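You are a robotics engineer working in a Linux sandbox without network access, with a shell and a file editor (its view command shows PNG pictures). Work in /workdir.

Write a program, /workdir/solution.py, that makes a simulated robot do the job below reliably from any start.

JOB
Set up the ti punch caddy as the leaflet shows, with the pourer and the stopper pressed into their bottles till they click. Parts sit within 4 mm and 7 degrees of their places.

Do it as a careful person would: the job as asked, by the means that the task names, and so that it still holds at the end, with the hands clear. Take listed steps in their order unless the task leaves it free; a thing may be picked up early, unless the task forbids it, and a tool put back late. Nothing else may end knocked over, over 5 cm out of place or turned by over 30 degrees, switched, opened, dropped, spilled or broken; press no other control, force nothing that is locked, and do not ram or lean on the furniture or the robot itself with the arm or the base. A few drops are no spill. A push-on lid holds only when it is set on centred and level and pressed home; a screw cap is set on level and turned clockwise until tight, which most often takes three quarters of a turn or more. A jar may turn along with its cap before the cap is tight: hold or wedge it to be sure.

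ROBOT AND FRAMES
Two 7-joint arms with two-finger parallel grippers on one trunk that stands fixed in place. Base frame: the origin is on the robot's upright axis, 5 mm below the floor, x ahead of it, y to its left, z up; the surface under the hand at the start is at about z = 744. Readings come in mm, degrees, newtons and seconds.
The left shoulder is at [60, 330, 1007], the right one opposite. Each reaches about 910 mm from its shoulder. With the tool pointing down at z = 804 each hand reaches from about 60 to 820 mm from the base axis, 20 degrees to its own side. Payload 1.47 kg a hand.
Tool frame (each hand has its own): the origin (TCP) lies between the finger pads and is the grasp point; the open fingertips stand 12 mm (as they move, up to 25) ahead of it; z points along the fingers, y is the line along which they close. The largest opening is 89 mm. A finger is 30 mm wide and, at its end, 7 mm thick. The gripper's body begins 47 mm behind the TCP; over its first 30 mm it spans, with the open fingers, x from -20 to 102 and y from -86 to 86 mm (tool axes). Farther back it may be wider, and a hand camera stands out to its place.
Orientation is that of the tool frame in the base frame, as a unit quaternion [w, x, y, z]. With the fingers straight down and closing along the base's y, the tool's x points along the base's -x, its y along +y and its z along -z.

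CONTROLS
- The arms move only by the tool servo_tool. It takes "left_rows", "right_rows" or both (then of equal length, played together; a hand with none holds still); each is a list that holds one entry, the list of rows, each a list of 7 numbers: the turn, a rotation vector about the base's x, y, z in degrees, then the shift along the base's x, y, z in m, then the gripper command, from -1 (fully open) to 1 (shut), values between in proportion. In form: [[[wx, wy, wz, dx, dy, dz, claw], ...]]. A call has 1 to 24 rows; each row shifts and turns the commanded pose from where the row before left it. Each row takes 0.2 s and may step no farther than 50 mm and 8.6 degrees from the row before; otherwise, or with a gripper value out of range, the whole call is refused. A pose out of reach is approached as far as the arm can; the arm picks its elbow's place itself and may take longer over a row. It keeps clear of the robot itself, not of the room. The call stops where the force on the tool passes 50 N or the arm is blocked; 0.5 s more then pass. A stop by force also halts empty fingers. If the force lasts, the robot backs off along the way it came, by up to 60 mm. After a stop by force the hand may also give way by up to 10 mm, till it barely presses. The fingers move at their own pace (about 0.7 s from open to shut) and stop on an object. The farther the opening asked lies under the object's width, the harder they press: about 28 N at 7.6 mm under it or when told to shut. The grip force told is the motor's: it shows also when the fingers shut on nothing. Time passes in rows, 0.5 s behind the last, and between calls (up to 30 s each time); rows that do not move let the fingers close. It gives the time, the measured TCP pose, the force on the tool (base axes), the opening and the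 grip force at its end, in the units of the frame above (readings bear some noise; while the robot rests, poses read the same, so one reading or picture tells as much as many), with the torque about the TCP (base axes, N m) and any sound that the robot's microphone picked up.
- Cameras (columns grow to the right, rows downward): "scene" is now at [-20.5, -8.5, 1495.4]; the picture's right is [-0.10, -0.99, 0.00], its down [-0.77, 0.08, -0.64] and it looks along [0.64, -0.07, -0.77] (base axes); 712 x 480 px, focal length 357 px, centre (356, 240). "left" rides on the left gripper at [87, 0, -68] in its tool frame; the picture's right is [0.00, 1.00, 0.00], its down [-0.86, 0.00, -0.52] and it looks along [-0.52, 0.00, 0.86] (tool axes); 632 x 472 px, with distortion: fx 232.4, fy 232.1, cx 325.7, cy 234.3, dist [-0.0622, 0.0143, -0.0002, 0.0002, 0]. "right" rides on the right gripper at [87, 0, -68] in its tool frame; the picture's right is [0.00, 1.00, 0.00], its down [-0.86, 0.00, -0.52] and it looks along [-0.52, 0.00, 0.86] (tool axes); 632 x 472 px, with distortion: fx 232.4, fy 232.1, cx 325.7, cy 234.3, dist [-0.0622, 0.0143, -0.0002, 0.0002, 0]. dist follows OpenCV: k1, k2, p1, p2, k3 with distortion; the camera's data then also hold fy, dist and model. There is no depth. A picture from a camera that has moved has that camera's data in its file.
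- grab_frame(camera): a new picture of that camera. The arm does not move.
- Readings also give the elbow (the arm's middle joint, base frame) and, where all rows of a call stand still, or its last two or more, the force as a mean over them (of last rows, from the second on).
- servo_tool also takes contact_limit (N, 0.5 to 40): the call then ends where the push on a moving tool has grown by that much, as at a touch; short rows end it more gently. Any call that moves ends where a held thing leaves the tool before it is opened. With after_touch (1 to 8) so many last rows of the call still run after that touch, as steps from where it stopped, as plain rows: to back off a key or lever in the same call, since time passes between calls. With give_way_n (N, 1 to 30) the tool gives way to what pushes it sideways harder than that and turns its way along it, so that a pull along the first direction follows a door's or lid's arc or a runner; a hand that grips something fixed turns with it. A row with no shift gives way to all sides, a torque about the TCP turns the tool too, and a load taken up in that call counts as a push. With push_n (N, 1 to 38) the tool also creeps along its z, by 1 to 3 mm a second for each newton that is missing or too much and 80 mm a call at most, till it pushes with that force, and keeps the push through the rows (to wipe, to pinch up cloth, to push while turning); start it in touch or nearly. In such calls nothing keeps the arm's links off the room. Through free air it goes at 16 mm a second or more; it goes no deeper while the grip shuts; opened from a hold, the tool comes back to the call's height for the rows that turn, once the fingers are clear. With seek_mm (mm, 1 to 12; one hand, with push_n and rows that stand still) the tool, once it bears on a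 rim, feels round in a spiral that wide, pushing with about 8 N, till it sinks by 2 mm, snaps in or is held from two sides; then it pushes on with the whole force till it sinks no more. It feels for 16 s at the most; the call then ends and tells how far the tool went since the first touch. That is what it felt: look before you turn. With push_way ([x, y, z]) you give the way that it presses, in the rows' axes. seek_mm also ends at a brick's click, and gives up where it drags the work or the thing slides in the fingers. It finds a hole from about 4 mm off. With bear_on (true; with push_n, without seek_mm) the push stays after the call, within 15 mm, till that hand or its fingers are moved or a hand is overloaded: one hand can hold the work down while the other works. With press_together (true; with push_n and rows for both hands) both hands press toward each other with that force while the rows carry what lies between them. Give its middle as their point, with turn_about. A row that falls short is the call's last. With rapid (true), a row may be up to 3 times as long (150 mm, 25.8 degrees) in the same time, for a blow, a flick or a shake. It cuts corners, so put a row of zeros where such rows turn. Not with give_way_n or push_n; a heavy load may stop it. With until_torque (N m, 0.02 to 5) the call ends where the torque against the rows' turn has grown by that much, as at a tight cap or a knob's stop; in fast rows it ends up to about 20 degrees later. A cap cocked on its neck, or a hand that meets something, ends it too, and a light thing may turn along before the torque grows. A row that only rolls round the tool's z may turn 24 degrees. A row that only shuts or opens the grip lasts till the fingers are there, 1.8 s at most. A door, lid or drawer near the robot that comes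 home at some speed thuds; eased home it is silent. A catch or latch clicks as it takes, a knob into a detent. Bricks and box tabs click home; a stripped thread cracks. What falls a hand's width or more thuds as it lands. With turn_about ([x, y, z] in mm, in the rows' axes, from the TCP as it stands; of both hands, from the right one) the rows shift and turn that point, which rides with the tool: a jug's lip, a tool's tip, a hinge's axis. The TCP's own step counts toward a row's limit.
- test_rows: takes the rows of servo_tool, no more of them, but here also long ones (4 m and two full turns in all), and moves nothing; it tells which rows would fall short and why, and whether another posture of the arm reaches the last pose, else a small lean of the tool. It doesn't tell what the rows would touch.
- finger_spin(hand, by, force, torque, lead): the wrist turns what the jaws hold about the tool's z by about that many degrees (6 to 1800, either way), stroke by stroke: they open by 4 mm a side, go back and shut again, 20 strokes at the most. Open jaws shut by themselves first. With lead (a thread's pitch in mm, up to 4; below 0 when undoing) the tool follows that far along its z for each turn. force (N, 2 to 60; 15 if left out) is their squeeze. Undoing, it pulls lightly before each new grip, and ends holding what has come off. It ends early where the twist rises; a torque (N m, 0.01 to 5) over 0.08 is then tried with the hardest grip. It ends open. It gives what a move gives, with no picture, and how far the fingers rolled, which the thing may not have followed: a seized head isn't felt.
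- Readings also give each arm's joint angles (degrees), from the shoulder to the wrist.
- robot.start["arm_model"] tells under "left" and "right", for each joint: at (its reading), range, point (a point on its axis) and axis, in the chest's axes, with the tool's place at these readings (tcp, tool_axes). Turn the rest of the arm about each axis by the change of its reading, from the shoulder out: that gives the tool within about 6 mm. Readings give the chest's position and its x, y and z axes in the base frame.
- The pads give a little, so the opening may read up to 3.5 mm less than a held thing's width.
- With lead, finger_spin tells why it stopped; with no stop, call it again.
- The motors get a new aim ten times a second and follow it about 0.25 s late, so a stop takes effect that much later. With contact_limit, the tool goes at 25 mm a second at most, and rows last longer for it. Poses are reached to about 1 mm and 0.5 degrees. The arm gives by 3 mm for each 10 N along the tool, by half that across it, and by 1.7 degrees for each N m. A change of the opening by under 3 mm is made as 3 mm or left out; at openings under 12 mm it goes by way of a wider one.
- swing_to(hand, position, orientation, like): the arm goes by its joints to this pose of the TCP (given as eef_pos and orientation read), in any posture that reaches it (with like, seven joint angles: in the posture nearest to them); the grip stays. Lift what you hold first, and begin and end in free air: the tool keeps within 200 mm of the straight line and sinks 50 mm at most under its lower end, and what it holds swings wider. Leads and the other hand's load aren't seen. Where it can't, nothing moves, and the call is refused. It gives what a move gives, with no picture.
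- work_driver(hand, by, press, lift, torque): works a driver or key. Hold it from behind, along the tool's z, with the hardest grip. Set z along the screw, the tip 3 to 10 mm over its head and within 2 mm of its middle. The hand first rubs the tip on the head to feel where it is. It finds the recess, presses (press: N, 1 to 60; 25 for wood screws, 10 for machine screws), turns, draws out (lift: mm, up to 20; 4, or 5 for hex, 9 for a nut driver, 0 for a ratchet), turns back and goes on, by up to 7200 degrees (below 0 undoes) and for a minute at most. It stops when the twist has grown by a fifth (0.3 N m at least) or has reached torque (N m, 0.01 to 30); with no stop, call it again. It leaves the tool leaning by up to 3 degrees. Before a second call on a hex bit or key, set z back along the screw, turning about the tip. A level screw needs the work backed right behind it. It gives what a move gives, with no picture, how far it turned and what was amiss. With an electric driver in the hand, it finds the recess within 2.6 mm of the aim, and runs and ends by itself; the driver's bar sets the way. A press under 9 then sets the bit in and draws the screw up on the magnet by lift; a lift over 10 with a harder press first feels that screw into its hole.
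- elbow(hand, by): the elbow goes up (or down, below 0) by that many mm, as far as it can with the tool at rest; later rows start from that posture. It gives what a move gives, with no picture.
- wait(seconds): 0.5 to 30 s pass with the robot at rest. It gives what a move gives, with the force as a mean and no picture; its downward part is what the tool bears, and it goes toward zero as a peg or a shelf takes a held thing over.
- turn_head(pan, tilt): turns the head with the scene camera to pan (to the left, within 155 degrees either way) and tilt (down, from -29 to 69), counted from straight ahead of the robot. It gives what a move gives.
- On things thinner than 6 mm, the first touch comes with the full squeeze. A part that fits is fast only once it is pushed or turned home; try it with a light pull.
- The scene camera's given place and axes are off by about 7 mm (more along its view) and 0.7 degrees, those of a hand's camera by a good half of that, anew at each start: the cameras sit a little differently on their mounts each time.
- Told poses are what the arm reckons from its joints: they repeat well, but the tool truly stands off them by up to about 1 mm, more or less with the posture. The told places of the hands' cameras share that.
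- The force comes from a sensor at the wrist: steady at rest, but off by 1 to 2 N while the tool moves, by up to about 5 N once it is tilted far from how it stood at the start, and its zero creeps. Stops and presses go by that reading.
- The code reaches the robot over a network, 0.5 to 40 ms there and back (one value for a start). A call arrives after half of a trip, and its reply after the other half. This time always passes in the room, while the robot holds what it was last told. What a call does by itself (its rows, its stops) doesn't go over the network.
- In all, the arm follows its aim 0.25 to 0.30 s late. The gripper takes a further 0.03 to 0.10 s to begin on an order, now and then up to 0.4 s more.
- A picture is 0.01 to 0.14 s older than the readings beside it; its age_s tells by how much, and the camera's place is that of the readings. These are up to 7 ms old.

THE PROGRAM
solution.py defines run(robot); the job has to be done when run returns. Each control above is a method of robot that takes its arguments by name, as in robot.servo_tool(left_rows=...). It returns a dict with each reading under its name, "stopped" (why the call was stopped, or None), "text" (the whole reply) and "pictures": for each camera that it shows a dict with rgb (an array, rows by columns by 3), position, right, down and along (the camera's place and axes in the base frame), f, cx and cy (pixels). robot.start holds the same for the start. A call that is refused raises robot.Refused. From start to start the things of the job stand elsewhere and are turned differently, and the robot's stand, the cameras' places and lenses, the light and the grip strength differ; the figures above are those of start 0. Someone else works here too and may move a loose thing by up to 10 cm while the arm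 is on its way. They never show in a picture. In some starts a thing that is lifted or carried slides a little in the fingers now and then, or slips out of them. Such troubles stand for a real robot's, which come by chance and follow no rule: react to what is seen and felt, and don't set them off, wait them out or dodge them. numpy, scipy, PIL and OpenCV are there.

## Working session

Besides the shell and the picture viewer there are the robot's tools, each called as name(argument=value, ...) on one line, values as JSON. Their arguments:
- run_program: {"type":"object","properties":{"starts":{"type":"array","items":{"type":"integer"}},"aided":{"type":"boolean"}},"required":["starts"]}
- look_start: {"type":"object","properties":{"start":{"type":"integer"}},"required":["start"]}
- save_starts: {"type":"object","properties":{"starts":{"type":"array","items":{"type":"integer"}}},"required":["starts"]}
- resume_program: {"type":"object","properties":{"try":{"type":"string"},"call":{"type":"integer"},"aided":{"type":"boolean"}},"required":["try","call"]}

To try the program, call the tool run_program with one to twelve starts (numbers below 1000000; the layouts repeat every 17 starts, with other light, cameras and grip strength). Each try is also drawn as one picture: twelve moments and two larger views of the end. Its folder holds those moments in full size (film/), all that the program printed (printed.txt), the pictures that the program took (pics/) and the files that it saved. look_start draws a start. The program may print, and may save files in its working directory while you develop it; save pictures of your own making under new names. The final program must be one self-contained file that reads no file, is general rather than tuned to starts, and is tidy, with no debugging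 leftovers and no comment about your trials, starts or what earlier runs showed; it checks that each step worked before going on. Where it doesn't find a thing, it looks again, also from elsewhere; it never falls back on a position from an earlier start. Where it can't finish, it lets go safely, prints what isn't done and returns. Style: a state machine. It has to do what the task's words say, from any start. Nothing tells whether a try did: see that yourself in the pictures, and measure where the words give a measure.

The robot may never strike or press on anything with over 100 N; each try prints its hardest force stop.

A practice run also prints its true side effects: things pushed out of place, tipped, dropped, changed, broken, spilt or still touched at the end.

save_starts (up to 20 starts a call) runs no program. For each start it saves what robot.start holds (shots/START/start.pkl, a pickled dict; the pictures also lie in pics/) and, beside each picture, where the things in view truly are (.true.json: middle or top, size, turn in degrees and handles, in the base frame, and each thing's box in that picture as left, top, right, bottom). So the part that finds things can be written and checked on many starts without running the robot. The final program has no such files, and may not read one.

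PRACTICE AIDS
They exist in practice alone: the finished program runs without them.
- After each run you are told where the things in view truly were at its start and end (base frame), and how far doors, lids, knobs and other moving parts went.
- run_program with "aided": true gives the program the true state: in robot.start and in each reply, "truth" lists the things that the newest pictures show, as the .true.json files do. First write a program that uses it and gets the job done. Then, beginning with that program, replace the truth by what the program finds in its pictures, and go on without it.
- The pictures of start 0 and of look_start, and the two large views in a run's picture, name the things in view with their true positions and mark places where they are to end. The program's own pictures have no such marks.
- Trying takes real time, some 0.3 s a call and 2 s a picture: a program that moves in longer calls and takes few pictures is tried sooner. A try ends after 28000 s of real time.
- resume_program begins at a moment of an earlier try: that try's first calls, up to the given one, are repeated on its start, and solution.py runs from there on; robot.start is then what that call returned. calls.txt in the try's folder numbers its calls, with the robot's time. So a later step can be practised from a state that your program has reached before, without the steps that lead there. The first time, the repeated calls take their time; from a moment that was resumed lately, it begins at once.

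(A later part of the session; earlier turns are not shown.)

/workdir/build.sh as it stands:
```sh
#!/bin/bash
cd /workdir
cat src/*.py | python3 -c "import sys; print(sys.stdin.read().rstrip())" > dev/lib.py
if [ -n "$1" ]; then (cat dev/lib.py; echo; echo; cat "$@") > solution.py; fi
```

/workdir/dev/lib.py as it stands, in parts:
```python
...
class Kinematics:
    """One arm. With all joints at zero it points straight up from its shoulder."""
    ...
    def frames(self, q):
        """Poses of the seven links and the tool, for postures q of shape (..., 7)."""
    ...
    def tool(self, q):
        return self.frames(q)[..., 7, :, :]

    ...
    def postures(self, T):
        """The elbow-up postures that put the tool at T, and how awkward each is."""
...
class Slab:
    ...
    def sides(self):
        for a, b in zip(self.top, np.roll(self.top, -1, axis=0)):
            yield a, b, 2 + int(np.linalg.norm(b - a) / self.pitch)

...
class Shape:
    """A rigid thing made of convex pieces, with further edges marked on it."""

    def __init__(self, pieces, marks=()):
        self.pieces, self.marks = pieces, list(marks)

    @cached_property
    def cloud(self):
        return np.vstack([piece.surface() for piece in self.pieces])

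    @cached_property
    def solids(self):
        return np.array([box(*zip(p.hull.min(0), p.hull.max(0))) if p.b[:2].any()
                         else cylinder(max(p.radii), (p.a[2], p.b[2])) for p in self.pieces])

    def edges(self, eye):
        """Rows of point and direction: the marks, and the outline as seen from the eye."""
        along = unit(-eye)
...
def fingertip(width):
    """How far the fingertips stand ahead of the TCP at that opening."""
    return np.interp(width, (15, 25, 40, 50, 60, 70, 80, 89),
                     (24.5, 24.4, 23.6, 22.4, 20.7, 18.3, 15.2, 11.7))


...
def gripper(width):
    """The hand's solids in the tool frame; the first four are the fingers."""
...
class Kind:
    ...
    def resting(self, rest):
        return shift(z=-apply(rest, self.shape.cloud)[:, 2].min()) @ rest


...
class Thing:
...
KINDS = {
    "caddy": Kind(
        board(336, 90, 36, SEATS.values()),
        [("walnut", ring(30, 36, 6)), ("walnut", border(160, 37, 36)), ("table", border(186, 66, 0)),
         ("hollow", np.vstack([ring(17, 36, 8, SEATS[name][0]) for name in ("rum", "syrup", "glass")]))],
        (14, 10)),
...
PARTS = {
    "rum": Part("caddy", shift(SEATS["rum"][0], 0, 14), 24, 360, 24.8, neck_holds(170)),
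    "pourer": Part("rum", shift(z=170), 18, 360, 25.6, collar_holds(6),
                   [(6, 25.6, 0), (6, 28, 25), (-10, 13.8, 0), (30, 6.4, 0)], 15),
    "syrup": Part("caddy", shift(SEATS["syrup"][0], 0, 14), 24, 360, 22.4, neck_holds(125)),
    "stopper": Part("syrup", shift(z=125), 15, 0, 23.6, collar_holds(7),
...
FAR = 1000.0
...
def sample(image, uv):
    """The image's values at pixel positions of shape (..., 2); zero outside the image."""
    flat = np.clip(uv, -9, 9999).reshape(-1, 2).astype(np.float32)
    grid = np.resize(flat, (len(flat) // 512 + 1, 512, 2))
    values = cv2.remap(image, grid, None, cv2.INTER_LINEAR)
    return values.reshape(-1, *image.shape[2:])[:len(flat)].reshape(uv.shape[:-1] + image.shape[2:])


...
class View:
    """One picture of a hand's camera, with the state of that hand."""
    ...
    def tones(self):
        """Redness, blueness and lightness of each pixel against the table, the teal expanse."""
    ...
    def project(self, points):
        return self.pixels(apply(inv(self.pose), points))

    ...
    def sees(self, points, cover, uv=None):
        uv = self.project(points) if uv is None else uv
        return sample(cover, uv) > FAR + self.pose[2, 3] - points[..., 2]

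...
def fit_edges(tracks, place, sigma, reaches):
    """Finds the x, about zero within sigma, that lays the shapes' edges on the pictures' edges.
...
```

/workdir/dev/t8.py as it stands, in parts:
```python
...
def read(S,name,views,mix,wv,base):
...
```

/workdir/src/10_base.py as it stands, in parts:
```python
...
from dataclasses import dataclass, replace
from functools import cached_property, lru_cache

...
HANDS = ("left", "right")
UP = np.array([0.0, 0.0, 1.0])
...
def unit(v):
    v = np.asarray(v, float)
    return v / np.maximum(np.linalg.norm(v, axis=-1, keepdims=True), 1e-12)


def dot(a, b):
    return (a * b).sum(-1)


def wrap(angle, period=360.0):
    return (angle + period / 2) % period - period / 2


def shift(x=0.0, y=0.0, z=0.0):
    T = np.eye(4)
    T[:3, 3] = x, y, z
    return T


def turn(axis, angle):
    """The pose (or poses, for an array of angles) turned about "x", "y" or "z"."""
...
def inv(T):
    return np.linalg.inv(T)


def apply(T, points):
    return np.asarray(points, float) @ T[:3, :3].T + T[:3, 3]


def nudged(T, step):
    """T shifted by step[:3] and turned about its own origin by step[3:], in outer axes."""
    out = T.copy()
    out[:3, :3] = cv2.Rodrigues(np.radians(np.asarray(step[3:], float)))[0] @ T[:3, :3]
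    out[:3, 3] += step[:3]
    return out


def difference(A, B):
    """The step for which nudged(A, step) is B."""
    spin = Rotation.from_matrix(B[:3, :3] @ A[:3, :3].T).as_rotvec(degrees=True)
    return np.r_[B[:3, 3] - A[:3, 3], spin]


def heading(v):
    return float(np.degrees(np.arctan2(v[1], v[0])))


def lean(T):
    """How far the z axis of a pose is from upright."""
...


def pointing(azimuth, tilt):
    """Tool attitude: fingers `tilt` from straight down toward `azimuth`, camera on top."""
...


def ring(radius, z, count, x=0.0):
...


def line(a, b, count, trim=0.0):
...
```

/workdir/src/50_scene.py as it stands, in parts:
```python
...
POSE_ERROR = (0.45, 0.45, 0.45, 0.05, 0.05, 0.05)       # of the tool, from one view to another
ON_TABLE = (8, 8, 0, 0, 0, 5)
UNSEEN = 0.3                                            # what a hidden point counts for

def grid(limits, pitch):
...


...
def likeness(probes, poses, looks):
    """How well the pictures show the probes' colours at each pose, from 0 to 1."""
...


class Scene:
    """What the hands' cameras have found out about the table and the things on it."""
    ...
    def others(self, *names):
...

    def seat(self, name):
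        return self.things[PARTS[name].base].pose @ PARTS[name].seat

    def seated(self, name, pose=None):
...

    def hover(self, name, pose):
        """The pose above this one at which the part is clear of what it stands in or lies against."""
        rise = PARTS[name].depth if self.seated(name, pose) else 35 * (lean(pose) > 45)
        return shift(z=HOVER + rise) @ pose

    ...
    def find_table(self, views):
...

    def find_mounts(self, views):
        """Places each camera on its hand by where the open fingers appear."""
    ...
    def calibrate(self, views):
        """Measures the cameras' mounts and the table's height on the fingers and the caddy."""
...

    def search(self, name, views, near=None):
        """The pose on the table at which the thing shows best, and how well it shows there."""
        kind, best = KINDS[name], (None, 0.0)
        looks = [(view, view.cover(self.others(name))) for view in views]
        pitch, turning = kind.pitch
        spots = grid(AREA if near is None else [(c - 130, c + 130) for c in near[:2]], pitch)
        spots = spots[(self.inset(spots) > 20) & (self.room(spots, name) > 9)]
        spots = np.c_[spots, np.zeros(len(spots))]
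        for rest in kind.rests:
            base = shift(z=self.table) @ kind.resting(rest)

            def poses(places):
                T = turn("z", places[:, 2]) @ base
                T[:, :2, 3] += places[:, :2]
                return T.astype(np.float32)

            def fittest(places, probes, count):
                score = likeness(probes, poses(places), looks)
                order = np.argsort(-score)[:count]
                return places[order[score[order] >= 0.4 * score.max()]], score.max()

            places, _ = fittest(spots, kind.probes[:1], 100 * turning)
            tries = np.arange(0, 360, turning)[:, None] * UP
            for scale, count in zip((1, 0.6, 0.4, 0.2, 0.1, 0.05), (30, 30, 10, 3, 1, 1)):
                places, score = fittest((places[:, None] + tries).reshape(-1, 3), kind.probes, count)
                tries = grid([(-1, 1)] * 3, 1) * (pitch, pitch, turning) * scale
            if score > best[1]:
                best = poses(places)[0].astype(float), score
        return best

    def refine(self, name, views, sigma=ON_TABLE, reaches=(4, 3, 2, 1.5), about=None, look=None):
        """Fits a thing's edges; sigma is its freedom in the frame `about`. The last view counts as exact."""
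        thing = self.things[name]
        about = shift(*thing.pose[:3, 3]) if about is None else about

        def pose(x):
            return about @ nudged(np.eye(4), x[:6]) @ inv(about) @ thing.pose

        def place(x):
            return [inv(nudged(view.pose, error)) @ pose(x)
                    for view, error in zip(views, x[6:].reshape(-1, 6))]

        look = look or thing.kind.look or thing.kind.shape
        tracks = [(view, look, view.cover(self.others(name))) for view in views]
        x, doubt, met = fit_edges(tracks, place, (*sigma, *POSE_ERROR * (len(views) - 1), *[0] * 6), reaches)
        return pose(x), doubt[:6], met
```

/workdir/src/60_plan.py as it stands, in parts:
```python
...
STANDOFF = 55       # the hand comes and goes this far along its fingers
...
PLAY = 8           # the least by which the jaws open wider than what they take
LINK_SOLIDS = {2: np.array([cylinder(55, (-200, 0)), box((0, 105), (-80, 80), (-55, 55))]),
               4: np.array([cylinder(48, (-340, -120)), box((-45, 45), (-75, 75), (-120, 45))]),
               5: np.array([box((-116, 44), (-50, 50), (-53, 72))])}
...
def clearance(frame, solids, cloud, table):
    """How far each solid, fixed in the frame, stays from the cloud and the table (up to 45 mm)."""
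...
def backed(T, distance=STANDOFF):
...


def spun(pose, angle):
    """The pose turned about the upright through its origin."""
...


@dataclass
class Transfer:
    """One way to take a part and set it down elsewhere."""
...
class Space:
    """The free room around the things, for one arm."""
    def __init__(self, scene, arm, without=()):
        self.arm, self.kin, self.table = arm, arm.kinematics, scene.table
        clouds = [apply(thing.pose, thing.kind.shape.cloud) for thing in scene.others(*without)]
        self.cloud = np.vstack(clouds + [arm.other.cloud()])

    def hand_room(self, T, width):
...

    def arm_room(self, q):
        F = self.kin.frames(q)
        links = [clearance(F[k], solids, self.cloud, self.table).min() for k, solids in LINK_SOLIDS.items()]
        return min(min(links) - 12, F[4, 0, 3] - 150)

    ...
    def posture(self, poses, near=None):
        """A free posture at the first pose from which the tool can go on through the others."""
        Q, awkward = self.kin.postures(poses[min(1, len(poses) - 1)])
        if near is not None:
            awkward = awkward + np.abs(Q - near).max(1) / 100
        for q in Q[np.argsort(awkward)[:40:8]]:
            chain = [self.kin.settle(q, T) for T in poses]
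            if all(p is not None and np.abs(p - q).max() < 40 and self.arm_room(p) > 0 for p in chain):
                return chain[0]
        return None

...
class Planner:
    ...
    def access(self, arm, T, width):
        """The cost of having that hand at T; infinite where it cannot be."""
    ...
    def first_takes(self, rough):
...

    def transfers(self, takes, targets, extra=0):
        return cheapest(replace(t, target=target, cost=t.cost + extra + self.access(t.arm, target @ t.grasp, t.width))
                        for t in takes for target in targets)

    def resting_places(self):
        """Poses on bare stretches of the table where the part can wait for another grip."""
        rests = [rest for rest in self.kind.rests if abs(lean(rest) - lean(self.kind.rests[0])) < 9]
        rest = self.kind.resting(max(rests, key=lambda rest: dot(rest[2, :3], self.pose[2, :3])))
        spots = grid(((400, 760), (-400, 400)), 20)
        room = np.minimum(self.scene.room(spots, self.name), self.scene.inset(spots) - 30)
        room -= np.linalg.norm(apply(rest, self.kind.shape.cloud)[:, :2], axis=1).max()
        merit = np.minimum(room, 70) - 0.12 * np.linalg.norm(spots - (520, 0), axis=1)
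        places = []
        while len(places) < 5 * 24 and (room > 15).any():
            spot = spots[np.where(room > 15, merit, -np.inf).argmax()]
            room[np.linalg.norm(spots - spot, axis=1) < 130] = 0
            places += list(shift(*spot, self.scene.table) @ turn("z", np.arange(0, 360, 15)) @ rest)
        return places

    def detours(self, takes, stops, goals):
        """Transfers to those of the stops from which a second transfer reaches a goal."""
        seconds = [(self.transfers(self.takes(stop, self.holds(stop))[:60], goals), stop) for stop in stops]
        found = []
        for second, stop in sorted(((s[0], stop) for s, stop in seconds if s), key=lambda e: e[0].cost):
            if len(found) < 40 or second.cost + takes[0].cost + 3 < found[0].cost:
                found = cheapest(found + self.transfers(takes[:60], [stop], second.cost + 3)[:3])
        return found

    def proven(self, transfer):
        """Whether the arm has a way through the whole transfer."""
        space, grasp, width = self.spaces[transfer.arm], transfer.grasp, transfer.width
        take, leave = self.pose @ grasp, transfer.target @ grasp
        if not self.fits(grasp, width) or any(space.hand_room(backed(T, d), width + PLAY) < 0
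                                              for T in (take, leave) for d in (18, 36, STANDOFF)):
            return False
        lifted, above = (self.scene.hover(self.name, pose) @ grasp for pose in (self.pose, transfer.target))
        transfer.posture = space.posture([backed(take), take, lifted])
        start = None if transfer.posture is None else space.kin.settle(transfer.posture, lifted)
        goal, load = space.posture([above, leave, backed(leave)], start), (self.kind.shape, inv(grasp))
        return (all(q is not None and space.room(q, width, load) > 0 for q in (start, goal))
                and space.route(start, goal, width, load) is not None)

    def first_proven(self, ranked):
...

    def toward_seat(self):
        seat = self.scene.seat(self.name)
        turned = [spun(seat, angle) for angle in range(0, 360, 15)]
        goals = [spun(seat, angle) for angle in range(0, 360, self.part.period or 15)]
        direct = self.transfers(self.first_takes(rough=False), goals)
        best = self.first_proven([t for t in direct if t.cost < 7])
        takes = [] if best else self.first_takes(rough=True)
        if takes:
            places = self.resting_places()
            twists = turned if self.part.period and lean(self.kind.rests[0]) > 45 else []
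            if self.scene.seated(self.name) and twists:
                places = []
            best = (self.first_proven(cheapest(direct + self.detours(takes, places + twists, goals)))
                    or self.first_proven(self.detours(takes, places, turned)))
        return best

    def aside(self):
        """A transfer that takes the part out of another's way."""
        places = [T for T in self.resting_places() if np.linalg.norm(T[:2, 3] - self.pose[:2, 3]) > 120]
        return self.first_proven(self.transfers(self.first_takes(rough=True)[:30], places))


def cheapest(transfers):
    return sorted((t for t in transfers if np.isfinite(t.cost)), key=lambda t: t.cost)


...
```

```bash
cd /workdir && python3 - <<'E'
s=open('src/60_plan.py').read()
s=s.replace(s[s.index('    def transfers('):s.index('    def resting_places')],'''    def transfers(self, takes, targets):
        """Each take with each target, given with the cost of what is left to do from there."""
        return cheapest(replace(t, target=target, cost=t.cost + rest + self.access(t.arm, target @ t.grasp, t.width))
                        for t in takes for target, rest in targets)

''')
s=s.replace('self.transfers(takes[:60], [stop], second.cost + 3)','self.transfers(takes[:60], [(stop, second.cost + 3)])')
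s=s.replace(s[s.index('    def toward_seat'):s.index('def cheapest')],'''    def toward_seat(self):
        seat, period = self.scene.seat(self.name), self.part.period or 15
        seated = self.scene.seated(self.name)
        worst = max(abs(self.scene.misturn(self.name)) - 20, 0) if seated else 180
        offs = {angle: abs(wrap(angle, period)) for angle in range(0, 360, 18 if period % 15 else 15)}
        goals = [(spun(seat, angle), off and 2 + off / 30) for angle, off in offs.items() if off <= worst]
        direct = self.transfers(self.first_takes(rough=False), goals)
        best = self.first_proven([t for t in direct if t.cost < 9 or seated])
        takes = [] if best or seated else self.first_takes(rough=True)
        if takes:
            best = self.first_proven(cheapest(direct + self.detours(takes, self.resting_places(), goals)))
        return best

    def aside(self):
        """A transfer that takes the part out of another's way."""
        places = [(T, 0) for T in self.resting_places() if np.linalg.norm(T[:2, 3] - self.pose[:2, 3]) > 120]
        return self.first_proven(self.transfers(self.first_takes(rough=True)[:30], places))


''')
s=s.replace('''        lifted, above = (self''','''        if self.scene.seated(self.name):
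            turning = [pose @ grasp for pose in twisting(self.pose, transfer.target)]
            transfer.posture = space.posture([backed(take), *turning, backed(leave)])
            return transfer.posture is not None and all(space.hand_room(T, width) > 0 for T in turning)
        lifted, above = (self''')
s=s.replace('''            chain = [self.kin.settle(q, T) for T in poses]
            if all(p is not None and np.abs(p - q).max() < 40 and self.arm_room(p) > 0 for p in chain):
                return chain[0]
''','''            chain = [q]
            for T in poses:
                q = self.kin.settle(q, T)
                if q is None or np.abs(q - chain[-1]).max() > 45 or self.arm_room(q) < 0:
                    break
                chain.append(q)
            else:
                return chain[1]
''')
s=s.replace('''@dataclass
class Transfer''','''def twisting(pose, target):
    """Poses that turn an upright part where it stands, till it is turned like the target."""
    angle = wrap(heading(target[:, 0]) - heading(pose[:, 0]))
    return [spun(pose, a) for a in np.linspace(0, angle, 3 + int(abs(angle) / 5))]


@dataclass
class Transfer''')
open('src/60_plan.py','w').write(s)

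s=open('src/50_scene.py').read()
s=s.replace('''    def hover(''','''    def misturn(self, name):
        """By how much a seated part is turned from how it should stand."""
        angle = heading(self.things[name].pose[:, 0]) - heading(self.things["caddy"].pose[:, 0])
        return wrap(angle, PARTS[name].period) if PARTS[name].period else 0.0

    def put(self, name, pose):
        """Notes a thing's pose; the parts seated in it go along."""
        change = pose @ inv(self.things[name].pose)
        for other, part in PARTS.items():
            if part.base == name and other in self.things and self.seated(other):
                self.put(other, change @ self.things[other].pose)
        self.things[name].pose = pose

    def hover(''')
s=s.replace('''        return self.things[PARTS[name].base].pose @ PARTS[name].seat
''','''        seat = self.things[PARTS[name].base].pose @ PARTS[name].seat
        return spun(seat, heading(self.things["caddy"].pose[:, 0]) - heading(seat[:, 0]))
''')
s=s[:s.index('    def refine(')]+'''    def refine(self, name, pose, views, sigma=ON_TABLE, about=None, reaches=(6, 4, 3, 2, 1.5)):
        """Fits a thing's edges; returns its pose and the share of its edges that were met.

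        sigma is its freedom in the frame `about`. The last view counts as exact.
        """
        about = shift(*pose[:3, 3]) if about is None else about

        def moved(x):
            return about @ nudged(np.eye(4), x[:6]) @ inv(about) @ pose

        def place(x):
            return [inv(nudged(view.pose, error)) @ moved(x)
                    for view, error in zip(views, x[6:].reshape(-1, 6))]

        tracks = [(view, KINDS[name].look or KINDS[name].shape, cover) for view, cover in self.looks(name, views)]
        x, _, met = fit_edges(tracks, place, (*sigma, *POSE_ERROR * (len(views) - 1), *[0] * 6), reaches)
        return moved(x), met

    def looks(self, name, views):
        return [(view, view.cover(self.others(name))) for view in views]

    def evidence(self, name, pose, views):
        return likeness(KINDS[name].probes, pose[None], self.looks(name, views))[0]

    def find(self, name, views, near=None, least=0.45):
        """Searches the table for a thing and notes where it is."""
        pose, score = self.search(name, views, near)
        if score < least:
            return False
        pose, met = self.refine(name, pose, views)
        if met > 0.45:
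            self.things.setdefault(name, Thing(KINDS[name], pose))
            self.put(name, pose)
            self.read_label(name, views)
        return met > 0.45

    def track(self, name, views, sigma=ON_TABLE, about=None):
        """Measures a thing anew close to where it was; false if it is not there."""
        pose, met = self.refine(name, self.things[name].pose, views, sigma, about)
        if met > 0.5:
            self.put(name, pose)
        return met > 0.5

    def watch(self, view, held=None):
        """Follows loose things that the view shows to have been moved."""
        for name, thing in self.things.items():
            if name == held or (name in PARTS and self.seated(name)):
                continue
            points = apply(thing.pose, thing.kind.shape.cloud)
            if view.sees(points, view.cover(self.others(name))).mean() > 0.7:
                score = self.evidence(name, thing.pose, [view])
                if score < 0.35:
                    self.find(name, [view], points.mean(0), least=0.6)

    def read_label(self, name, views):
        """Turns a standing bottle so that its label is where it shows; true if that is sure."""
        thing = self.things[name]
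        if not thing.kind.label or lean(thing.pose) > 15:
            return True
        radius, low, high = thing.kind.label
        heights = np.r_[low - 7, low - 4, np.linspace(low + 4, high - 4, 8)]
        points = apply(thing.pose, np.stack([ring(radius, z, 360) for z in heights]))
        outward, score = ring(1, 0, 360) @ thing.pose[:3, :3].T, np.zeros(360)
        for view, cover in self.looks(name, views):
            toward = unit(view.pose[:3, 3] - points[5]) * (1, 1, 0)
            facing = np.clip(2 * dot(unit(toward), outward) - 0.9, 0, 1) * np.linalg.norm(toward, axis=1)
            light, seen = sample(view.tones[2], view.project(points)), view.sees(points, cover)
            foot = (np.clip(light[2:4].mean(0) - light[:2].mean(0), 0, 0.4) - 0.18) * seen[:4].all(0)
            side = (np.tanh(2 * (np.roll(light, -3, 1) - np.roll(light, 3, 1))) * seen)[2:].mean(0)
            score += sum(np.roll(foot * facing, k) for k in range(-LABEL_ARC, LABEL_ARC + 1)) / 2
            score += 15 * (np.roll(side * facing, LABEL_ARC) - np.roll(side * facing, -LABEL_ARC))
        best = score.argmax()
        thing.pose = thing.pose @ turn("z", best + 90)
        return score[best] - score[np.abs(wrap(np.arange(360) - best)) > 12].max() > 4


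'''
s=s.replace('UNSEEN = 0.3 ','LABEL_ARC = 72                                          # a label spans this much either way\nUNSEEN = 0.3 ')
open('src/50_scene.py','w').write(s)
E
cat > src/70_arm.py <<'E'
# -------------------------------------------------------------------- arms

OPEN = 89.0


class Trouble(Exception):
    """A step did not work."""


class Arm:
    """One arm with its hand and camera, and its latest readings."""

    def __init__(self, robot, hand, scene):
        self.robot, self.hand, self.scene = robot, hand, scene
        self.side = 1 if hand == "left" else -1
        self.kinematics = Kinematics(robot.start["arm_model"][hand], robot.start["chest position"])
        self.reply = robot.start
        self.opening = OPEN
        self.other = None

    def reading(self, name):
        return np.array(self.reply[f"{self.hand}_{name}"], float)

    @property
    def pose(self):
        T = shift(*self.reading("eef_pos"))
        T[:3, :3] = Rotation.from_quat(np.roll(self.reading("orientation"), -1)).as_matrix()
        return T

    @property
    def joints(self):
        return self.reading("joint angles")

    @property
    def width(self):
        return float(self.reading("gripper_width"))

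    def cloud(self):
        """Points that fill the arm and hand."""
        F = self.kinematics.frames(self.joints)
        return np.vstack([apply(F[k], grid(zip(s[:3] - s[3:6], s[:3] + s[3:6]), 45))
                          for k, solids in {**LINK_SOLIDS, 7: gripper(OPEN)}.items() for s in solids])

    def look(self):
        picture = self.robot.grab_frame(camera=self.hand)["pictures"][self.hand]
        return View(picture, self.scene.cameras[self.hand], self.reading("eef_pos"), self.width)

    def step(self, steps, **options):
        """Plays steps of shift and turn; false if something stopped them."""
        rows = [[*map(float, s[3:]), *(float(d) / 1000 for d in s[:3]), 1 - 2 * self.opening / OPEN]
                for s in steps]
        for k in range(0, len(rows), 24):
            self.reply = self.robot.servo_tool(**{f"{self.hand}_rows": [rows[k:k + 24]]}, **options)
            if self.reply["stopped"]:
                return False
        return True

    def move(self, *poses, pace=15, **options):
        """Goes straight through the poses, by `pace` mm a row."""
        steps = []
        for a, b in zip((self.pose, *poses), poses):
            way = difference(a, b)
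            count = 1 + int(max(np.linalg.norm(way[:3]) / pace, np.linalg.norm(way[3:]) / 6))
            steps += [way / count] * count
        return self.step(steps, **options)

    def jaws(self, opening):
        opening = float(np.clip(opening, 0, OPEN))
        if opening != self.opening:
            self.opening = opening
            self.step(np.zeros((2, 6)))

    def swing(self, posture, T):
        quaternion = np.roll(Rotation.from_matrix(T[:3, :3]).as_quat(), 1)
        self.reply = self.robot.swing_to(hand=self.hand, position=T[:3, 3].tolist(),
                                         orientation=quaternion.tolist(), like=posture.tolist())
        if self.reply["stopped"]:
            raise Trouble(f"the {self.hand} arm was stopped: {self.reply['stopped']}")

    def travel(self, posture, held=None):
        """Swings to a posture by a free route, with the named part in the hand."""
        space = Space(self.scene, self, [held])
        load = held and (KINDS[held].shape, inv(self.pose) @ self.scene.things[held].pose)
        for _ in range(4):
            route = space.route(self.joints, posture, self.width, load)
            if route is None:
                break
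            for stop in route:
                self.swing(stop, self.kinematics.tool(stop))
                if held:
                    self.scene.things[held].pose = self.pose @ load[1]
                if np.abs(self.joints - stop).max() > 20:
                    break
            else:
                return
        raise Trouble(f"the {self.hand} arm has no free way")

    def lookout(self, x, y, azimuth, tilt):
        """The posture for a pose high over the table; y and azimuth count toward the arm's own side."""
        Q, awkward = self.kinematics.postures(shift(x, self.side * y, HIGH) @ pointing(self.side * azimuth, tilt))
        return Q[awkward.argmin()]

    def park(self):
        posture = self.lookout(*PARK)
        if np.abs(self.joints - posture).max() > 20:
            self.travel(posture)


HIGH = 1110
PARK = (420, 380, 0, 35)


E
cat > src/80_job.py <<'E'
# --------------------------------------------------------------- the job

LOOKOUTS = ([(660, 430, 10, 40), (730, 130, -17, 45), (470, 120, -28, 35)],
            [(560, 520, 20, 30), (760, 280, 0, 50), (620, 40, -25, 35), (380, 200, -15, 15)])
IN_SEAT = (2, 2, 1.5, 1, 1, 0)
IN_HAND = (2.5, 0.4, 2.5, 0.7, 3, 0.7)
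MOST_TRIES = 9      # transfers for one part
MOST_TROUBLES = 14
MOST_PUSH = 42      # N
GOOD_TURN = 3.5


class State(Enum):
    RISE = auto()
    SURVEY = auto()
    CHOOSE = auto()
    PLAN = auto()
    REACH = auto()
    GRASP = auto()
    TWIST = auto()
    CARRY = auto()
    LOWER = auto()
    RELEASE = auto()
    INSPECT = auto()
    PRESS = auto()
    RECOVER = auto()
    FINISH = auto()
    DONE = auto()


class Job:
    """The state machine. Each state is the method of its name, and returns the next state."""

    def __init__(self, robot):
        self.robot, self.scene = robot, Scene()
        self.arms = [Arm(robot, hand, self.scene) for hand in HANDS]
        self.arms[0].other, self.arms[1].other = self.arms[::-1]
        self.arm, self.name, self.transfer = self.arms[0], None, None
        self.holding = self.calibrated = False
        self.done, self.spurned = [], []
        self.tries = self.troubles = 0

    def run(self):
        state = State.RISE
        while state is not State.DONE:
            try:
                state = getattr(self, state.name.lower())()
            except (Trouble, self.robot.Refused) as trouble:
                print(f"{state.name.lower()}: {trouble}")
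                self.troubles += 1
                state = (State.DONE if state is State.FINISH else
                         State.FINISH if self.troubles > MOST_TROUBLES else State.RECOVER)
        undone = [name for name in PARTS if name not in self.done]
        print(f"Not done: {', '.join(undone)}." if undone else "The caddy is set up.")

    @property
    def thing(self):
        return self.scene.things[self.transfer.name]

    def use(self, arm):
        arm.other.park()
        self.arm = arm

    def rise(self):
        """Takes both hands up and out to the sides, the outer one first."""
        for arm in sorted(self.arms, key=lambda arm: -arm.side * arm.pose[1, 3]):
            high = shift(z=HIGH - arm.pose[2, 3]) @ arm.pose
            arm.move(high, shift(y=arm.side * PARK[1] - high[1, 3]) @ high, pace=35)
        for arm in self.arms:
            posture = arm.lookout(*PARK)
            arm.swing(posture, arm.kinematics.tool(posture))
        return State.SURVEY

    def survey(self):
        """Looks over the table till everything that is not yet in its seat is found."""
        views = []
        for lookouts in LOOKOUTS:
            for arm in self.arms:
                self.use(arm)
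                for lookout in (*lookouts, PARK):
                    arm.travel(arm.lookout(*lookout))
                    arm.jaws(OPEN)
                    views.append(arm.look())
            self.calibrated = self.calibrated or self.scene.orient(views)
            missing = [name for name in KINDS if name not in self.done
                       and not (self.calibrated and self.scene.find(name, views))]
            if not missing:
                return State.CHOOSE
        print(f"Not found: {', '.join(missing)}.")
        return State.FINISH

    def choose(self):
        name = next((name for name in PARTS if name not in self.done), None)
        if name != self.name:
            self.name, self.tries, self.spurned = name, 0, []
        return State.PLAN if name else State.FINISH

    def plan(self):
        self.tries += 1
        self.transfer = plan(self.scene, self.arms, self.name, self.spurned)
        if self.transfer is None or self.tries > MOST_TRIES:
            print(f"No way found to set the {self.name}.")
            return State.FINISH
        return State.REACH

    def reach(self):
        """Brings the hand before the part and sees whether that is still as planned."""
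        transfer, planned = self.transfer, self.thing.pose
        self.use(transfer.arm)
        self.arm.travel(transfer.posture, transfer.width + 2 * PLAY)
        view = self.arm.look()
        self.scene.watch(view)
        if not (self.scene.locate(transfer.name, [view])):
            raise Trouble(f"the {transfer.name} is no longer there")
        change = difference(planned @ transfer.grasp, self.thing.pose @ transfer.grasp)
        return State.GRASP if np.abs(change).max() < 8 else State.PLAN

    def grasp(self):
        arm, transfer = self.arm, self.transfer
        take, space = self.thing.pose @ transfer.grasp, Space(self.scene, arm, [transfer.name])
        arm.jaws(space.opening(take, transfer.width))
        self.spurned.append(take)
        if not (arm.move(backed(take, 35)) and arm.move(take, pace=4, contact_limit=4)):
            raise Trouble(f"the fingers met something on the way to the {transfer.name}")
        self.holding = True
        arm.jaws(transfer.width - 10)
        self.check_grip()
        self.spurned.pop()
        return State.TWIST if self.scene.seated(transfer.name) else State.CARRY

    def check_grip(self):
        if abs(self.arm.width - self.transfer.width) > min(3 + self.transfer.width / 6, 8):
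            raise Trouble(f"the {self.transfer.name} is not in the grip")

    def bring(self, *poses, **options):
        """Moves the held part straight through the poses."""
        grasp = inv(self.thing.pose) @ self.arm.pose
        arrived = self.arm.move(*(pose @ grasp for pose in poses), **options)
        self.thing.pose = self.arm.pose @ inv(grasp)
        self.check_grip()
        return arrived

    def look_in_hand(self):
        """Measures how the part lies in the fingers."""
        view = self.arm.look()
        if not self.scene.track(self.transfer.name, [view], IN_HAND, view.tool @ shift(z=15)):
            raise Trouble(f"the {self.transfer.name} has shifted in the grip")
        return view

    def twist(self):
        """Turns a seated part where it stands."""
        poses = twisting(self.thing.pose, self.transfer.target)
        self.bring(*(shift(z=1.5) @ pose for pose in poses), poses[-1])
        return State.RELEASE

    def carry(self):
        arm, name, target = self.arm, self.transfer.name, self.transfer.target
        if not self.bring(self.scene.hover(name, self.thing.pose), pace=8):
            raise Trouble(f"the {name} does not come free")
        self.scene.watch(self.look_in_hand(), name)
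        grasp = inv(self.thing.pose) @ arm.pose
        way = [self.scene.hover(name, target) @ grasp, target @ grasp, backed(target @ grasp)]
        posture = Space(self.scene, arm, [name]).posture(way, arm.joints)
        if posture is None:
            raise Trouble(f"the {name} cannot be set down with this grip")
        arm.travel(posture, held=name)
        self.check_grip()
        return State.LOWER

    def lower(self):
        """Lines the part up over its place and lowers it."""
        arm, name, target = self.arm, self.transfer.name, self.transfer.target
        part, view = PARTS[name], self.look_in_hand()
        seating = self.scene.seated(name, target)
        if seating:
            self.scene.track(part.base, [view], (1.2, 1.2, 0.5, 0, 0, 0.2))
            target = shift(*self.scene.seat(name)[:3, 3] - target[:3, 3] + 3 * bool(part.cap) * UP) @ target
        self.bring(shift(z=6 + part.depth * seating) @ target, pace=6)
        self.bring(shift(z=4 + part.depth * seating) @ target)
        weight = arm.reading("ft_force")[2]
        self.bring(shift(z=-0.5) @ target, pace=2.5, contact_limit=3)
        if seating and self.thing.pose[2, 3] - target[2, 3] > max(part.depth - 10, 3):
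            grasp = inv(self.thing.pose) @ arm.pose
            arm.step(np.zeros((2, 6)), push_n=4, seek_mm=4, push_way=[0, 0, -1])
            self.thing.pose = arm.pose @ inv(grasp)
            if self.thing.pose[2, 3] - target[2, 3] > max(part.depth - 10, 3):
                raise Trouble(f"the {name} does not go in")
        for _ in range(3):
            push = arm.reading("ft_force")[2] - weight
            if push > 5:
                arm.step([np.r_[UP * push / 4, 0, 0, 0]])
        return State.RELEASE

    def let_go(self):
        arm = self.arm
        arm.jaws(Space(self.scene, arm, [self.transfer.name]).opening(arm.pose, self.transfer.width))
        self.holding = False
        arm.move(backed(arm.pose, 15), pace=8)
        arm.move(backed(arm.pose, STANDOFF - 15))

    def release(self):
        name = self.transfer.name
        self.let_go()
        self.scene.settle(name)
        if self.scene.seated(name):
            return State.INSPECT
        if not self.scene.locate(name, [self.arm.look()]):
            raise Trouble(f"the {name} did not stay where it was laid")
        return State.PLAN

    def inspect(self):
        """Measures a seated part from several sides."""
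        name, scene = self.name, self.scene
        views = [self.arm.look()]
        for _ in range(4):
            found = viewpoint(scene, self.arms, self.arm, name, views)
            if found:
                self.use(found[0])
                self.arm.travel(found[1])
                views.append(self.arm.look())
            scene.track("caddy", views)
            if scene.locate(name, views) and scene.read_label(name, views):
                break
        else:
            raise Trouble(f"the {name} does not show in its seat")
        if not scene.seated(name) or abs(scene.misturn(name)) > GOOD_TURN:
            return State.PLAN
        if PARTS[name].cap:
            return State.PRESS
        self.done.append(name)
        return State.CHOOSE

    def press(self):
        """Presses a plug down with the fingertips till it clicks."""
        name, part = self.name, PARTS[self.name]
        arm, posture, touch, opening = pressing(self.scene, self.arms, name)
        self.use(arm)
        arm.travel(posture, opening)
        before = self.scene.things[name].pose
        self.scene.track(name, [arm.look()], (1.5, 1.5, 0.5, 0, 0, 3))
        touch = shift(*(self.scene.things[name].pose - before)[:3, 3]) @ touch
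        arm.move(backed(touch, 50), shift(z=2) @ touch, pace=5, contact_limit=6)
        rest, push, clicked = arm.reading("ft_force")[2], 0.0, False
        while not clicked and push < MOST_PUSH - 1 and arm.pose[2, 3] > touch[2, 3] - 15:
            free = arm.step([np.r_[-UP * np.clip((MOST_PUSH - push) / 4, 0.5, 2.5), 0, 0, 0]])
            push = arm.reading("ft_force")[2] - rest if free else MOST_PUSH
            clicked = "snap" in str(arm.reply.get("heard"))
        arm.move(shift(z=3 + push / 3) @ arm.pose, pace=5)
        arm.move(shift(z=3) @ touch)
        arm.move(backed(touch, 60))
        if not clicked:
            raise Trouble(f"the {name} did not click")
        self.done.append(name)
        return State.CHOOSE

    def recover(self):
        return State.DONE

    def finish(self):
        self.arm.park()
        return State.DONE


def run(robot):
    Job(robot).run()
E
python3 - <<'E'
s=open('/workdir/src/50_scene.py').read()
s=s.replace('''    def search(self''','''    def orient(self, views):
        """Finds the table and the caddy, and measures the cameras on them."""
        self.find_mounts(views)
        if not self.find_table(views):
            return False
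        pose, score = self.search("caddy", views)
        self.things["caddy"] = Thing(KINDS["caddy"], pose)
        return score > 0.4 and self.calibrate(views)

    def search(self''')
s=s.replace('''    def watch(self''','''    def locate(self, name, views):
        """Measures a part that rests in its seat or on the table, or finds it nearby."""
        pose = self.things[name].pose
        if self.seated(name):
            return self.track(name, views, (1.5, 1.5, 1, 0.3, 0.3, 0 if KINDS[name].look else 8))
        there = self.track(name, views, (3, 3, 0.3, 0, 0, 5 * (lean(pose) > 45)))
        there = there and self.evidence(name, self.things[name].pose, views) > 0.3
        return there or self.find(name, views, apply(pose, KINDS[name].shape.cloud).mean(0))

    def settle(self, name):
        """Lets a released part sink into its seat or onto the table."""
        thing = self.things[name]
        if self.seated(name):
            seat = self.seat(name)
            thing.pose = spun(seat, heading(thing.pose[:, 0]) - heading(seat[:, 0]))
        else:
            rest = thing.kind.resting(max(thing.kind.rests, key=lambda r: dot(r[2, :3], thing.pose[2, :3])))
            T = thing.pose @ inv(rest)
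            thing.pose = shift(*T[:2, 3], self.table) @ turn("z", heading(T[:, 0])) @ rest

    def watch(self''')
open('/workdir/src/50_scene.py','w').write(s)
s=open('/workdir/src/60_plan.py').read()
s=s.replace('''    def arm_room(''','''    def opening(self, T, width):
        """How wide the jaws may open around a part."""
        return width + next((play for play in (2 * PLAY, 1.5 * PLAY)
                             if self.hand_room(shift(z=2) @ T, width + play) > 0.5), PLAY)

    def arm_room(''')
s=s.replace('[arm.other.cloud()]','[arm.other.parked_cloud]')
s+='''def viewpoint(scene, arms, busy, name, views):
    """An arm and posture from which a part shows from a new side; or None."""
    thing, options = scene.things[name], []
    cloud = apply(thing.pose, thing.kind.shape.cloud)
    middle = np.r_[thing.pose[:2, 3], max(cloud[:, 2].max() - 70, cloud[:, 2].mean())]
    for bearing, arm, swerve, tilt in itertools.product(range(0, 360, 30), arms, (-50, 0, 50), (0, 25, 50, 70)):
        eye = middle + apply(turn("z", bearing), (130, 0, 165))
        T = pointing(heading(eye - arm.kinematics.shoulder) + swerve, tilt)
        camera = T @ scene.cameras[arm.hand].mount
        T[:3, 3] = eye - camera[:3, 3]
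        x, y, z = (middle - eye) @ camera[:3, :3]
        if abs(x) < 0.8 * z and -0.65 * z < y < -0.05 * z:
            Q, awkward = arm.kinematics.postures(T)
            known = max(dot(unit(eye - middle), unit(view.pose[:3, 3] - middle)) for view in views)
            cost = (awkward + np.abs(Q - arm.joints).max(1) / 60).min(initial=np.inf)
            options.append((cost + 12 * max(known - 0.5, 0) + 2 * (arm is not busy), arm, T, eye))
    for _, arm, T, eye in sorted(options, key=lambda option: option[0])[:40]:
        space = Space(scene, arm)
        sight = cKDTree(Space(scene, arm, [name, PARTS[name].base]).cloud).query(line(middle, eye, 20))[0]
        posture = space.posture([T]) if sight.min() > 22 and space.hand_room(T, OPEN) > 15 else None
        if posture is not None and space.route(arm.joints, posture, arm.width):
            return arm, posture
    return None


def pressing(scene, arms, name):
    """How to press a plug with the fingertips: arm, posture, the tool's pose at the touch, opening."""
    part, pose, options = PARTS[name], scene.things[name].pose, []
    cloud = KINDS[name].shape.cloud
    spout = apply(pose, cloud[cloud[:, 2] > part.cap + 3])
    opening = 12 if len(spout) else 0
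    for arm, azimuth, tilt in itertools.product(arms, range(0, 360, 15), (0, 15, 30, 45, 60, 75)):
        T = (shift(*apply(pose, part.cap * UP)) @ pointing(heading(pose[:, 0]) + azimuth, tilt)
             @ shift(12 * bool(tilt), 0, -fingertip(opening)))
        if all(clearance(backed(T, d), gripper(opening), spout, -FAR).min() > 1.5 for d in (0, 15, 30)):
            options.append((arm.kinematics.postures(T)[1].min(initial=np.inf) + tilt / 15, arm, T))
    for _, arm, T in sorted(options, key=lambda option: option[0]):
        space = Space(scene, arm, [name, part.base])
        if all(space.hand_room(backed(T, d), opening) > 4 for d in (0, 30, 60)):
            posture = space.posture([backed(T, 60), T])
            if posture is not None and Space(scene, arm).route(arm.joints, posture, opening):
                return arm, posture, T, opening
    raise Trouble(f"no hand can press the {name}")


'''
open('/workdir/src/60_plan.py','w').write(s)
s=open('/workdir/src/70_arm.py').read()
s=s.replace('''    def cloud(self):
        """Points that fill the arm and hand."""
        F = self.kinematics.frames(self.joints)''','''    @cached_property
    def parked_cloud(self):
        """Points that fill the arm and hand while the other one works."""
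        F = self.kinematics.frames(self.lookout(*PARK))''')
s=s.replace('''    def travel(self, posture, held=None):
        """Swings to a posture by a free route, with the named part in the hand."""
''','''    def travel(self, posture, opening=None, held=None):
        """Swings to a posture by a free route, with that opening or with the named part in the hand."""
        if opening is not None:
            self.jaws(opening)
''')
open('/workdir/src/70_arm.py','w').write(s)
E
sed -i 's/^from functools/from enum import Enum, auto\nfrom functools/' src/10_base.py
cat > dev/hook.py <<'E'
# ---- dev hooks
import pickle as _pk, time as _tm, traceback as _tb
np.set_printoptions(precision=1,suppress=True,linewidth=200)
_NAMES={'rum':'small rum bottle','syrup':'small syrup bottle','pourer':'rum pourer','stopper':'syrup stopper','lime':'serving lime','glass':'small punch glass','stick':'forked swizzle stick','caddy':'punch caddy','block':'drying block','leaflet':'leaflet'}
_CEN={'caddy':19,'block':15,'leaflet':132,'rum':85,'syrup':62.5,'lime':12,'glass':35,'stick':97,'stopper':-.5,'pourer':(-1.1,0,21.7)}
_LOG=[];_VIEWS=[];_FITS=[];_ST={'n':0,'t':0,'truth':{}}
_print=print
def _log(*a): _LOG.append(f"[{_ST['n']} {_ST['t']:.0f}s] "+' '.join(str(x) for x in a))
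def print(*a): _log('PRINT',*a); _print(*a)
class _R:
    def __init__(s,r): s.r=r; s.start=r.start; s.Refused=r.Refused
    def __getattr__(s,k):
        def f(**a):
            _ST['n']+=1
            o=getattr(s.r,k)(**a); _ST['t']=o.get('time',_ST['t'])
            if k=='grab_frame':
                _ST['truth']={t['name']:t for t in o.get('truth') or []}; _ST['pic']=o['pictures'][a['camera']]; return o
            h=a.get('hand') or ('left' if 'left_rows' in a else 'right')
            d=np.sum(a[h+'_rows'][0],0)[3:6]*1000 if k=='servo_tool' else np.abs(np.subtract(a['like'],o[h+'_joint angles'])).max().round() if k=='swing_to' else ''
            _log('   ',k[:5],h[0],d,{x:y for x,y in a.items() if x in('contact_limit','seek_mm')} or '','p',o[h+'_eef_pos'],'f',o[h+'_ft_force'],'w',o[h+'_gripper_width'],o['stopped'] or '',*(f'{x}={o[x]}' for x in o if x=='heard' or 'went' in x))
            return o
        return f
def _wrap(c,n,post=None,pre=None):
    g=getattr(c,n)
    def f(s,*a,**k):
        if pre: pre(s,*a,**k)
        o=g(s,*a,**k)
        if post: post(s,o,*a,**k)
        return o
    setattr(c,n,f)
def _look(s,v):
    v.index=len(_VIEWS); v.truth=_ST['truth']; p=dict(_ST['pic']); p['rgb']=None
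    _VIEWS.append((s.hand,p,s.reading('eef_pos'),s.width,v.truth,_ST['n']))
_wrap(Arm,'look',_look)
def _err(n,P,T):
    t=T.get(_NAMES[n]); c=_CEN[n]
    if not t: return ''
    return f"TRUE-err {apply(P,np.array(c) if np.ndim(c) else c*UP)-t['centre']} yaw {wrap(heading(P[:,0])-t['yaw']):.0f} tilt {lean(P):.0f}/{t['tilt']}"
def _ref(s,o,name,pose,views,*a,**k):
    _log('  fit',len(_FITS),name,[v.index for v in views][-3:],'d',difference(pose,o[0]),f'met {o[1]:.2f} ev {s.evidence(name,o[0],views):.2f}',_err(name,o[0],views[-1].truth))
    _FITS.append((name,pose,[v.index for v in views],a,k,o,{n:t.pose for n,t in s.things.items()}))
_wrap(Scene,'refine',_ref)
_wrap(Scene,'search',lambda s,o,n,*a,**k:_log('  search',n,None if o[0] is None else o[0][:3,3],round(o[1],2)))
_wrap(Scene,'read_label',lambda s,o,n,v:KINDS[n].label and _log('  label',n,o,f'misturn {s.misturn(n):.1f}',_err(n,s.things[n].pose,v[-1].truth)))
def _desc(T): return f'{heading(T[:3,2]+1e-3*T[:3,0]):.0f}/{(180-lean(T))*np.sign(T[2,0]+1e-3):.0f}'
for _s in State:
    if _s is not State.DONE: _wrap(Job,_s.name.lower(),pre=lambda s,_s=_s:_log(_s.name,s.name))
_wrap(Job,'plan',lambda s,o:s.transfer and _log('  plan',s.transfer.name,s.transfer.arm.hand,f'cost {s.transfer.cost:.1f} w {s.transfer.width}',_desc(s.thing.pose@s.transfer.grasp),'>',_desc(s.transfer.target@s.transfer.grasp),s.thing.pose[:3,3],s.transfer.target[:3,3]))
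def run(robot):
    job=Job(_R(robot)); t0=_tm.process_time()
    try: job.run()
    except Exception: print(_tb.format_exc())
    print(f"time {_ST['t']:.0f} calls {_ST['n']} pics {len(_VIEWS)} cpu {_tm.process_time()-t0:.0f}")
    open('log.txt','w').write('\n'.join(_LOG)+'\n')
    _pk.dump((_VIEWS,_FITS,{h:c.mount for h,c in job.scene.cameras.items()},job.scene.table,job.scene.outline,{n:t.pose for n,t in job.scene.things.items()},[a.reply for a in job.arms]),open('log.pkl','wb'))
E
./build.sh dev/hook.py; python3 -c "import solution"
```

```text
(no output)
```

run_program(starts=[6,9], aided=true)

```text
start 6: the program ran to its end; ended at 42 s after 24 calls; force stops 0; side effects: none; picture: runs/013_start6/film.png
truly, at the start (base frame, mm): punch caddy middle [637.0, 8.0, 762.0], turned -90.0 degrees; small rum bottle middle [770.0, 56.0, 828.0], turned -57.0 degrees; small syrup bottle middle [641.0, -301.0, 805.0], turned -129.0 degrees; serving lime middle [719.0, -318.0, 755.0], turned -92.0 degrees; small punch glass middle [756.0, 297.0, 778.0], turned 176.0 degrees; forked swizzle stick middle [756.0, -170.0, 751.0], turned -70.0 degrees; rum pourer middle [454.0, -74.0, 755.0], turned -123.0 degrees; syrup stopper middle [471.0, -178.0, 755.0], turned 143.0 degrees; drying block middle [543.0, 0.0, 758.0], turned -89.0 degrees
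truly, at the end (base frame, mm): punch caddy middle [637.0, 8.0, 762.0], turned -90.0 degrees; small rum bottle middle [770.0, 56.0, 828.0], turned -57.0 degrees; small syrup bottle middle [641.0, -301.0, 805.0], turned -129.0 degrees; serving lime middle [719.0, -318.0, 755.0], turned -92.0 degrees; small punch glass middle [756.0, 297.0, 778.0], turned 176.0 degrees; forked swizzle stick middle [756.0, -170.0, 751.0], turned -70.0 degrees; rum pourer middle [454.0, -74.0, 755.0], turned -123.0 degrees; syrup stopper middle [471.0, -178.0, 755.0], turned 143.0 degrees; leaflet middle [967.0, -19.0, 875.0], turned -89.0 degrees; drying block middle [543.0, 0.0, 758.0], turned -89.0 degrees
reach: the rum is no longer there
Not done: rum, pourer, syrup, stopper, lime, glass, stick.
time 42 calls 24 pics 9 cpu 9

start 9: the program ran to its end; ended at 39 s after 23 calls; force stops 0; side effects: none; picture: runs/013_start9/film.png
truly, at the start (base frame, mm): punch caddy middle [759.0, -75.0, 762.0], turned -97.0 degrees; small rum bottle middle [533.0, 249.0, 828.0], turned -156.0 degrees; small syrup bottle middle [606.0, -160.0, 805.0], turned -64.0 degrees; serving lime middle [738.0, -334.0, 755.0], turned -150.0 degrees; small punch glass middle [732.0, 183.0, 778.0], turned -179.0 degrees; forked swizzle stick middle [495.0, 23.0, 752.0], turned 100.0 degrees; rum pourer middle [676.0, 251.0, 755.0], turned 105.0 degrees; syrup stopper middle [613.0, 232.0, 755.0], turned 78.0 degrees; drying block middle [582.0, 19.0, 758.0], turned -90.0 degrees
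truly, at the end (base frame, mm): punch caddy middle [759.0, -75.0, 762.0], turned -97.0 degrees; small rum bottle middle [533.0, 249.0, 828.0], turned -156.0 degrees; small syrup bottle middle [606.0, -160.0, 805.0], turned -64.0 degrees; serving lime middle [738.0, -334.0, 755.0], turned -150.0 degrees; small punch glass middle [732.0, 183.0, 778.0], turned -179.0 degrees; forked swizzle stick middle [495.0, 23.0, 752.0], turned 100.0 degrees; rum pourer middle [676.0, 251.0, 755.0], turned 105.0 degrees; syrup stopper middle [613.0, 232.0, 755.0], turned 78.0 degrees; drying block middle [582.0, 19.0, 758.0], turned -90.0 degrees
reach: the rum is no longer there
Not done: rum, pourer, syrup, stopper, lime, glass, stick.
time 39 calls 23 pics 9 cpu 10
```

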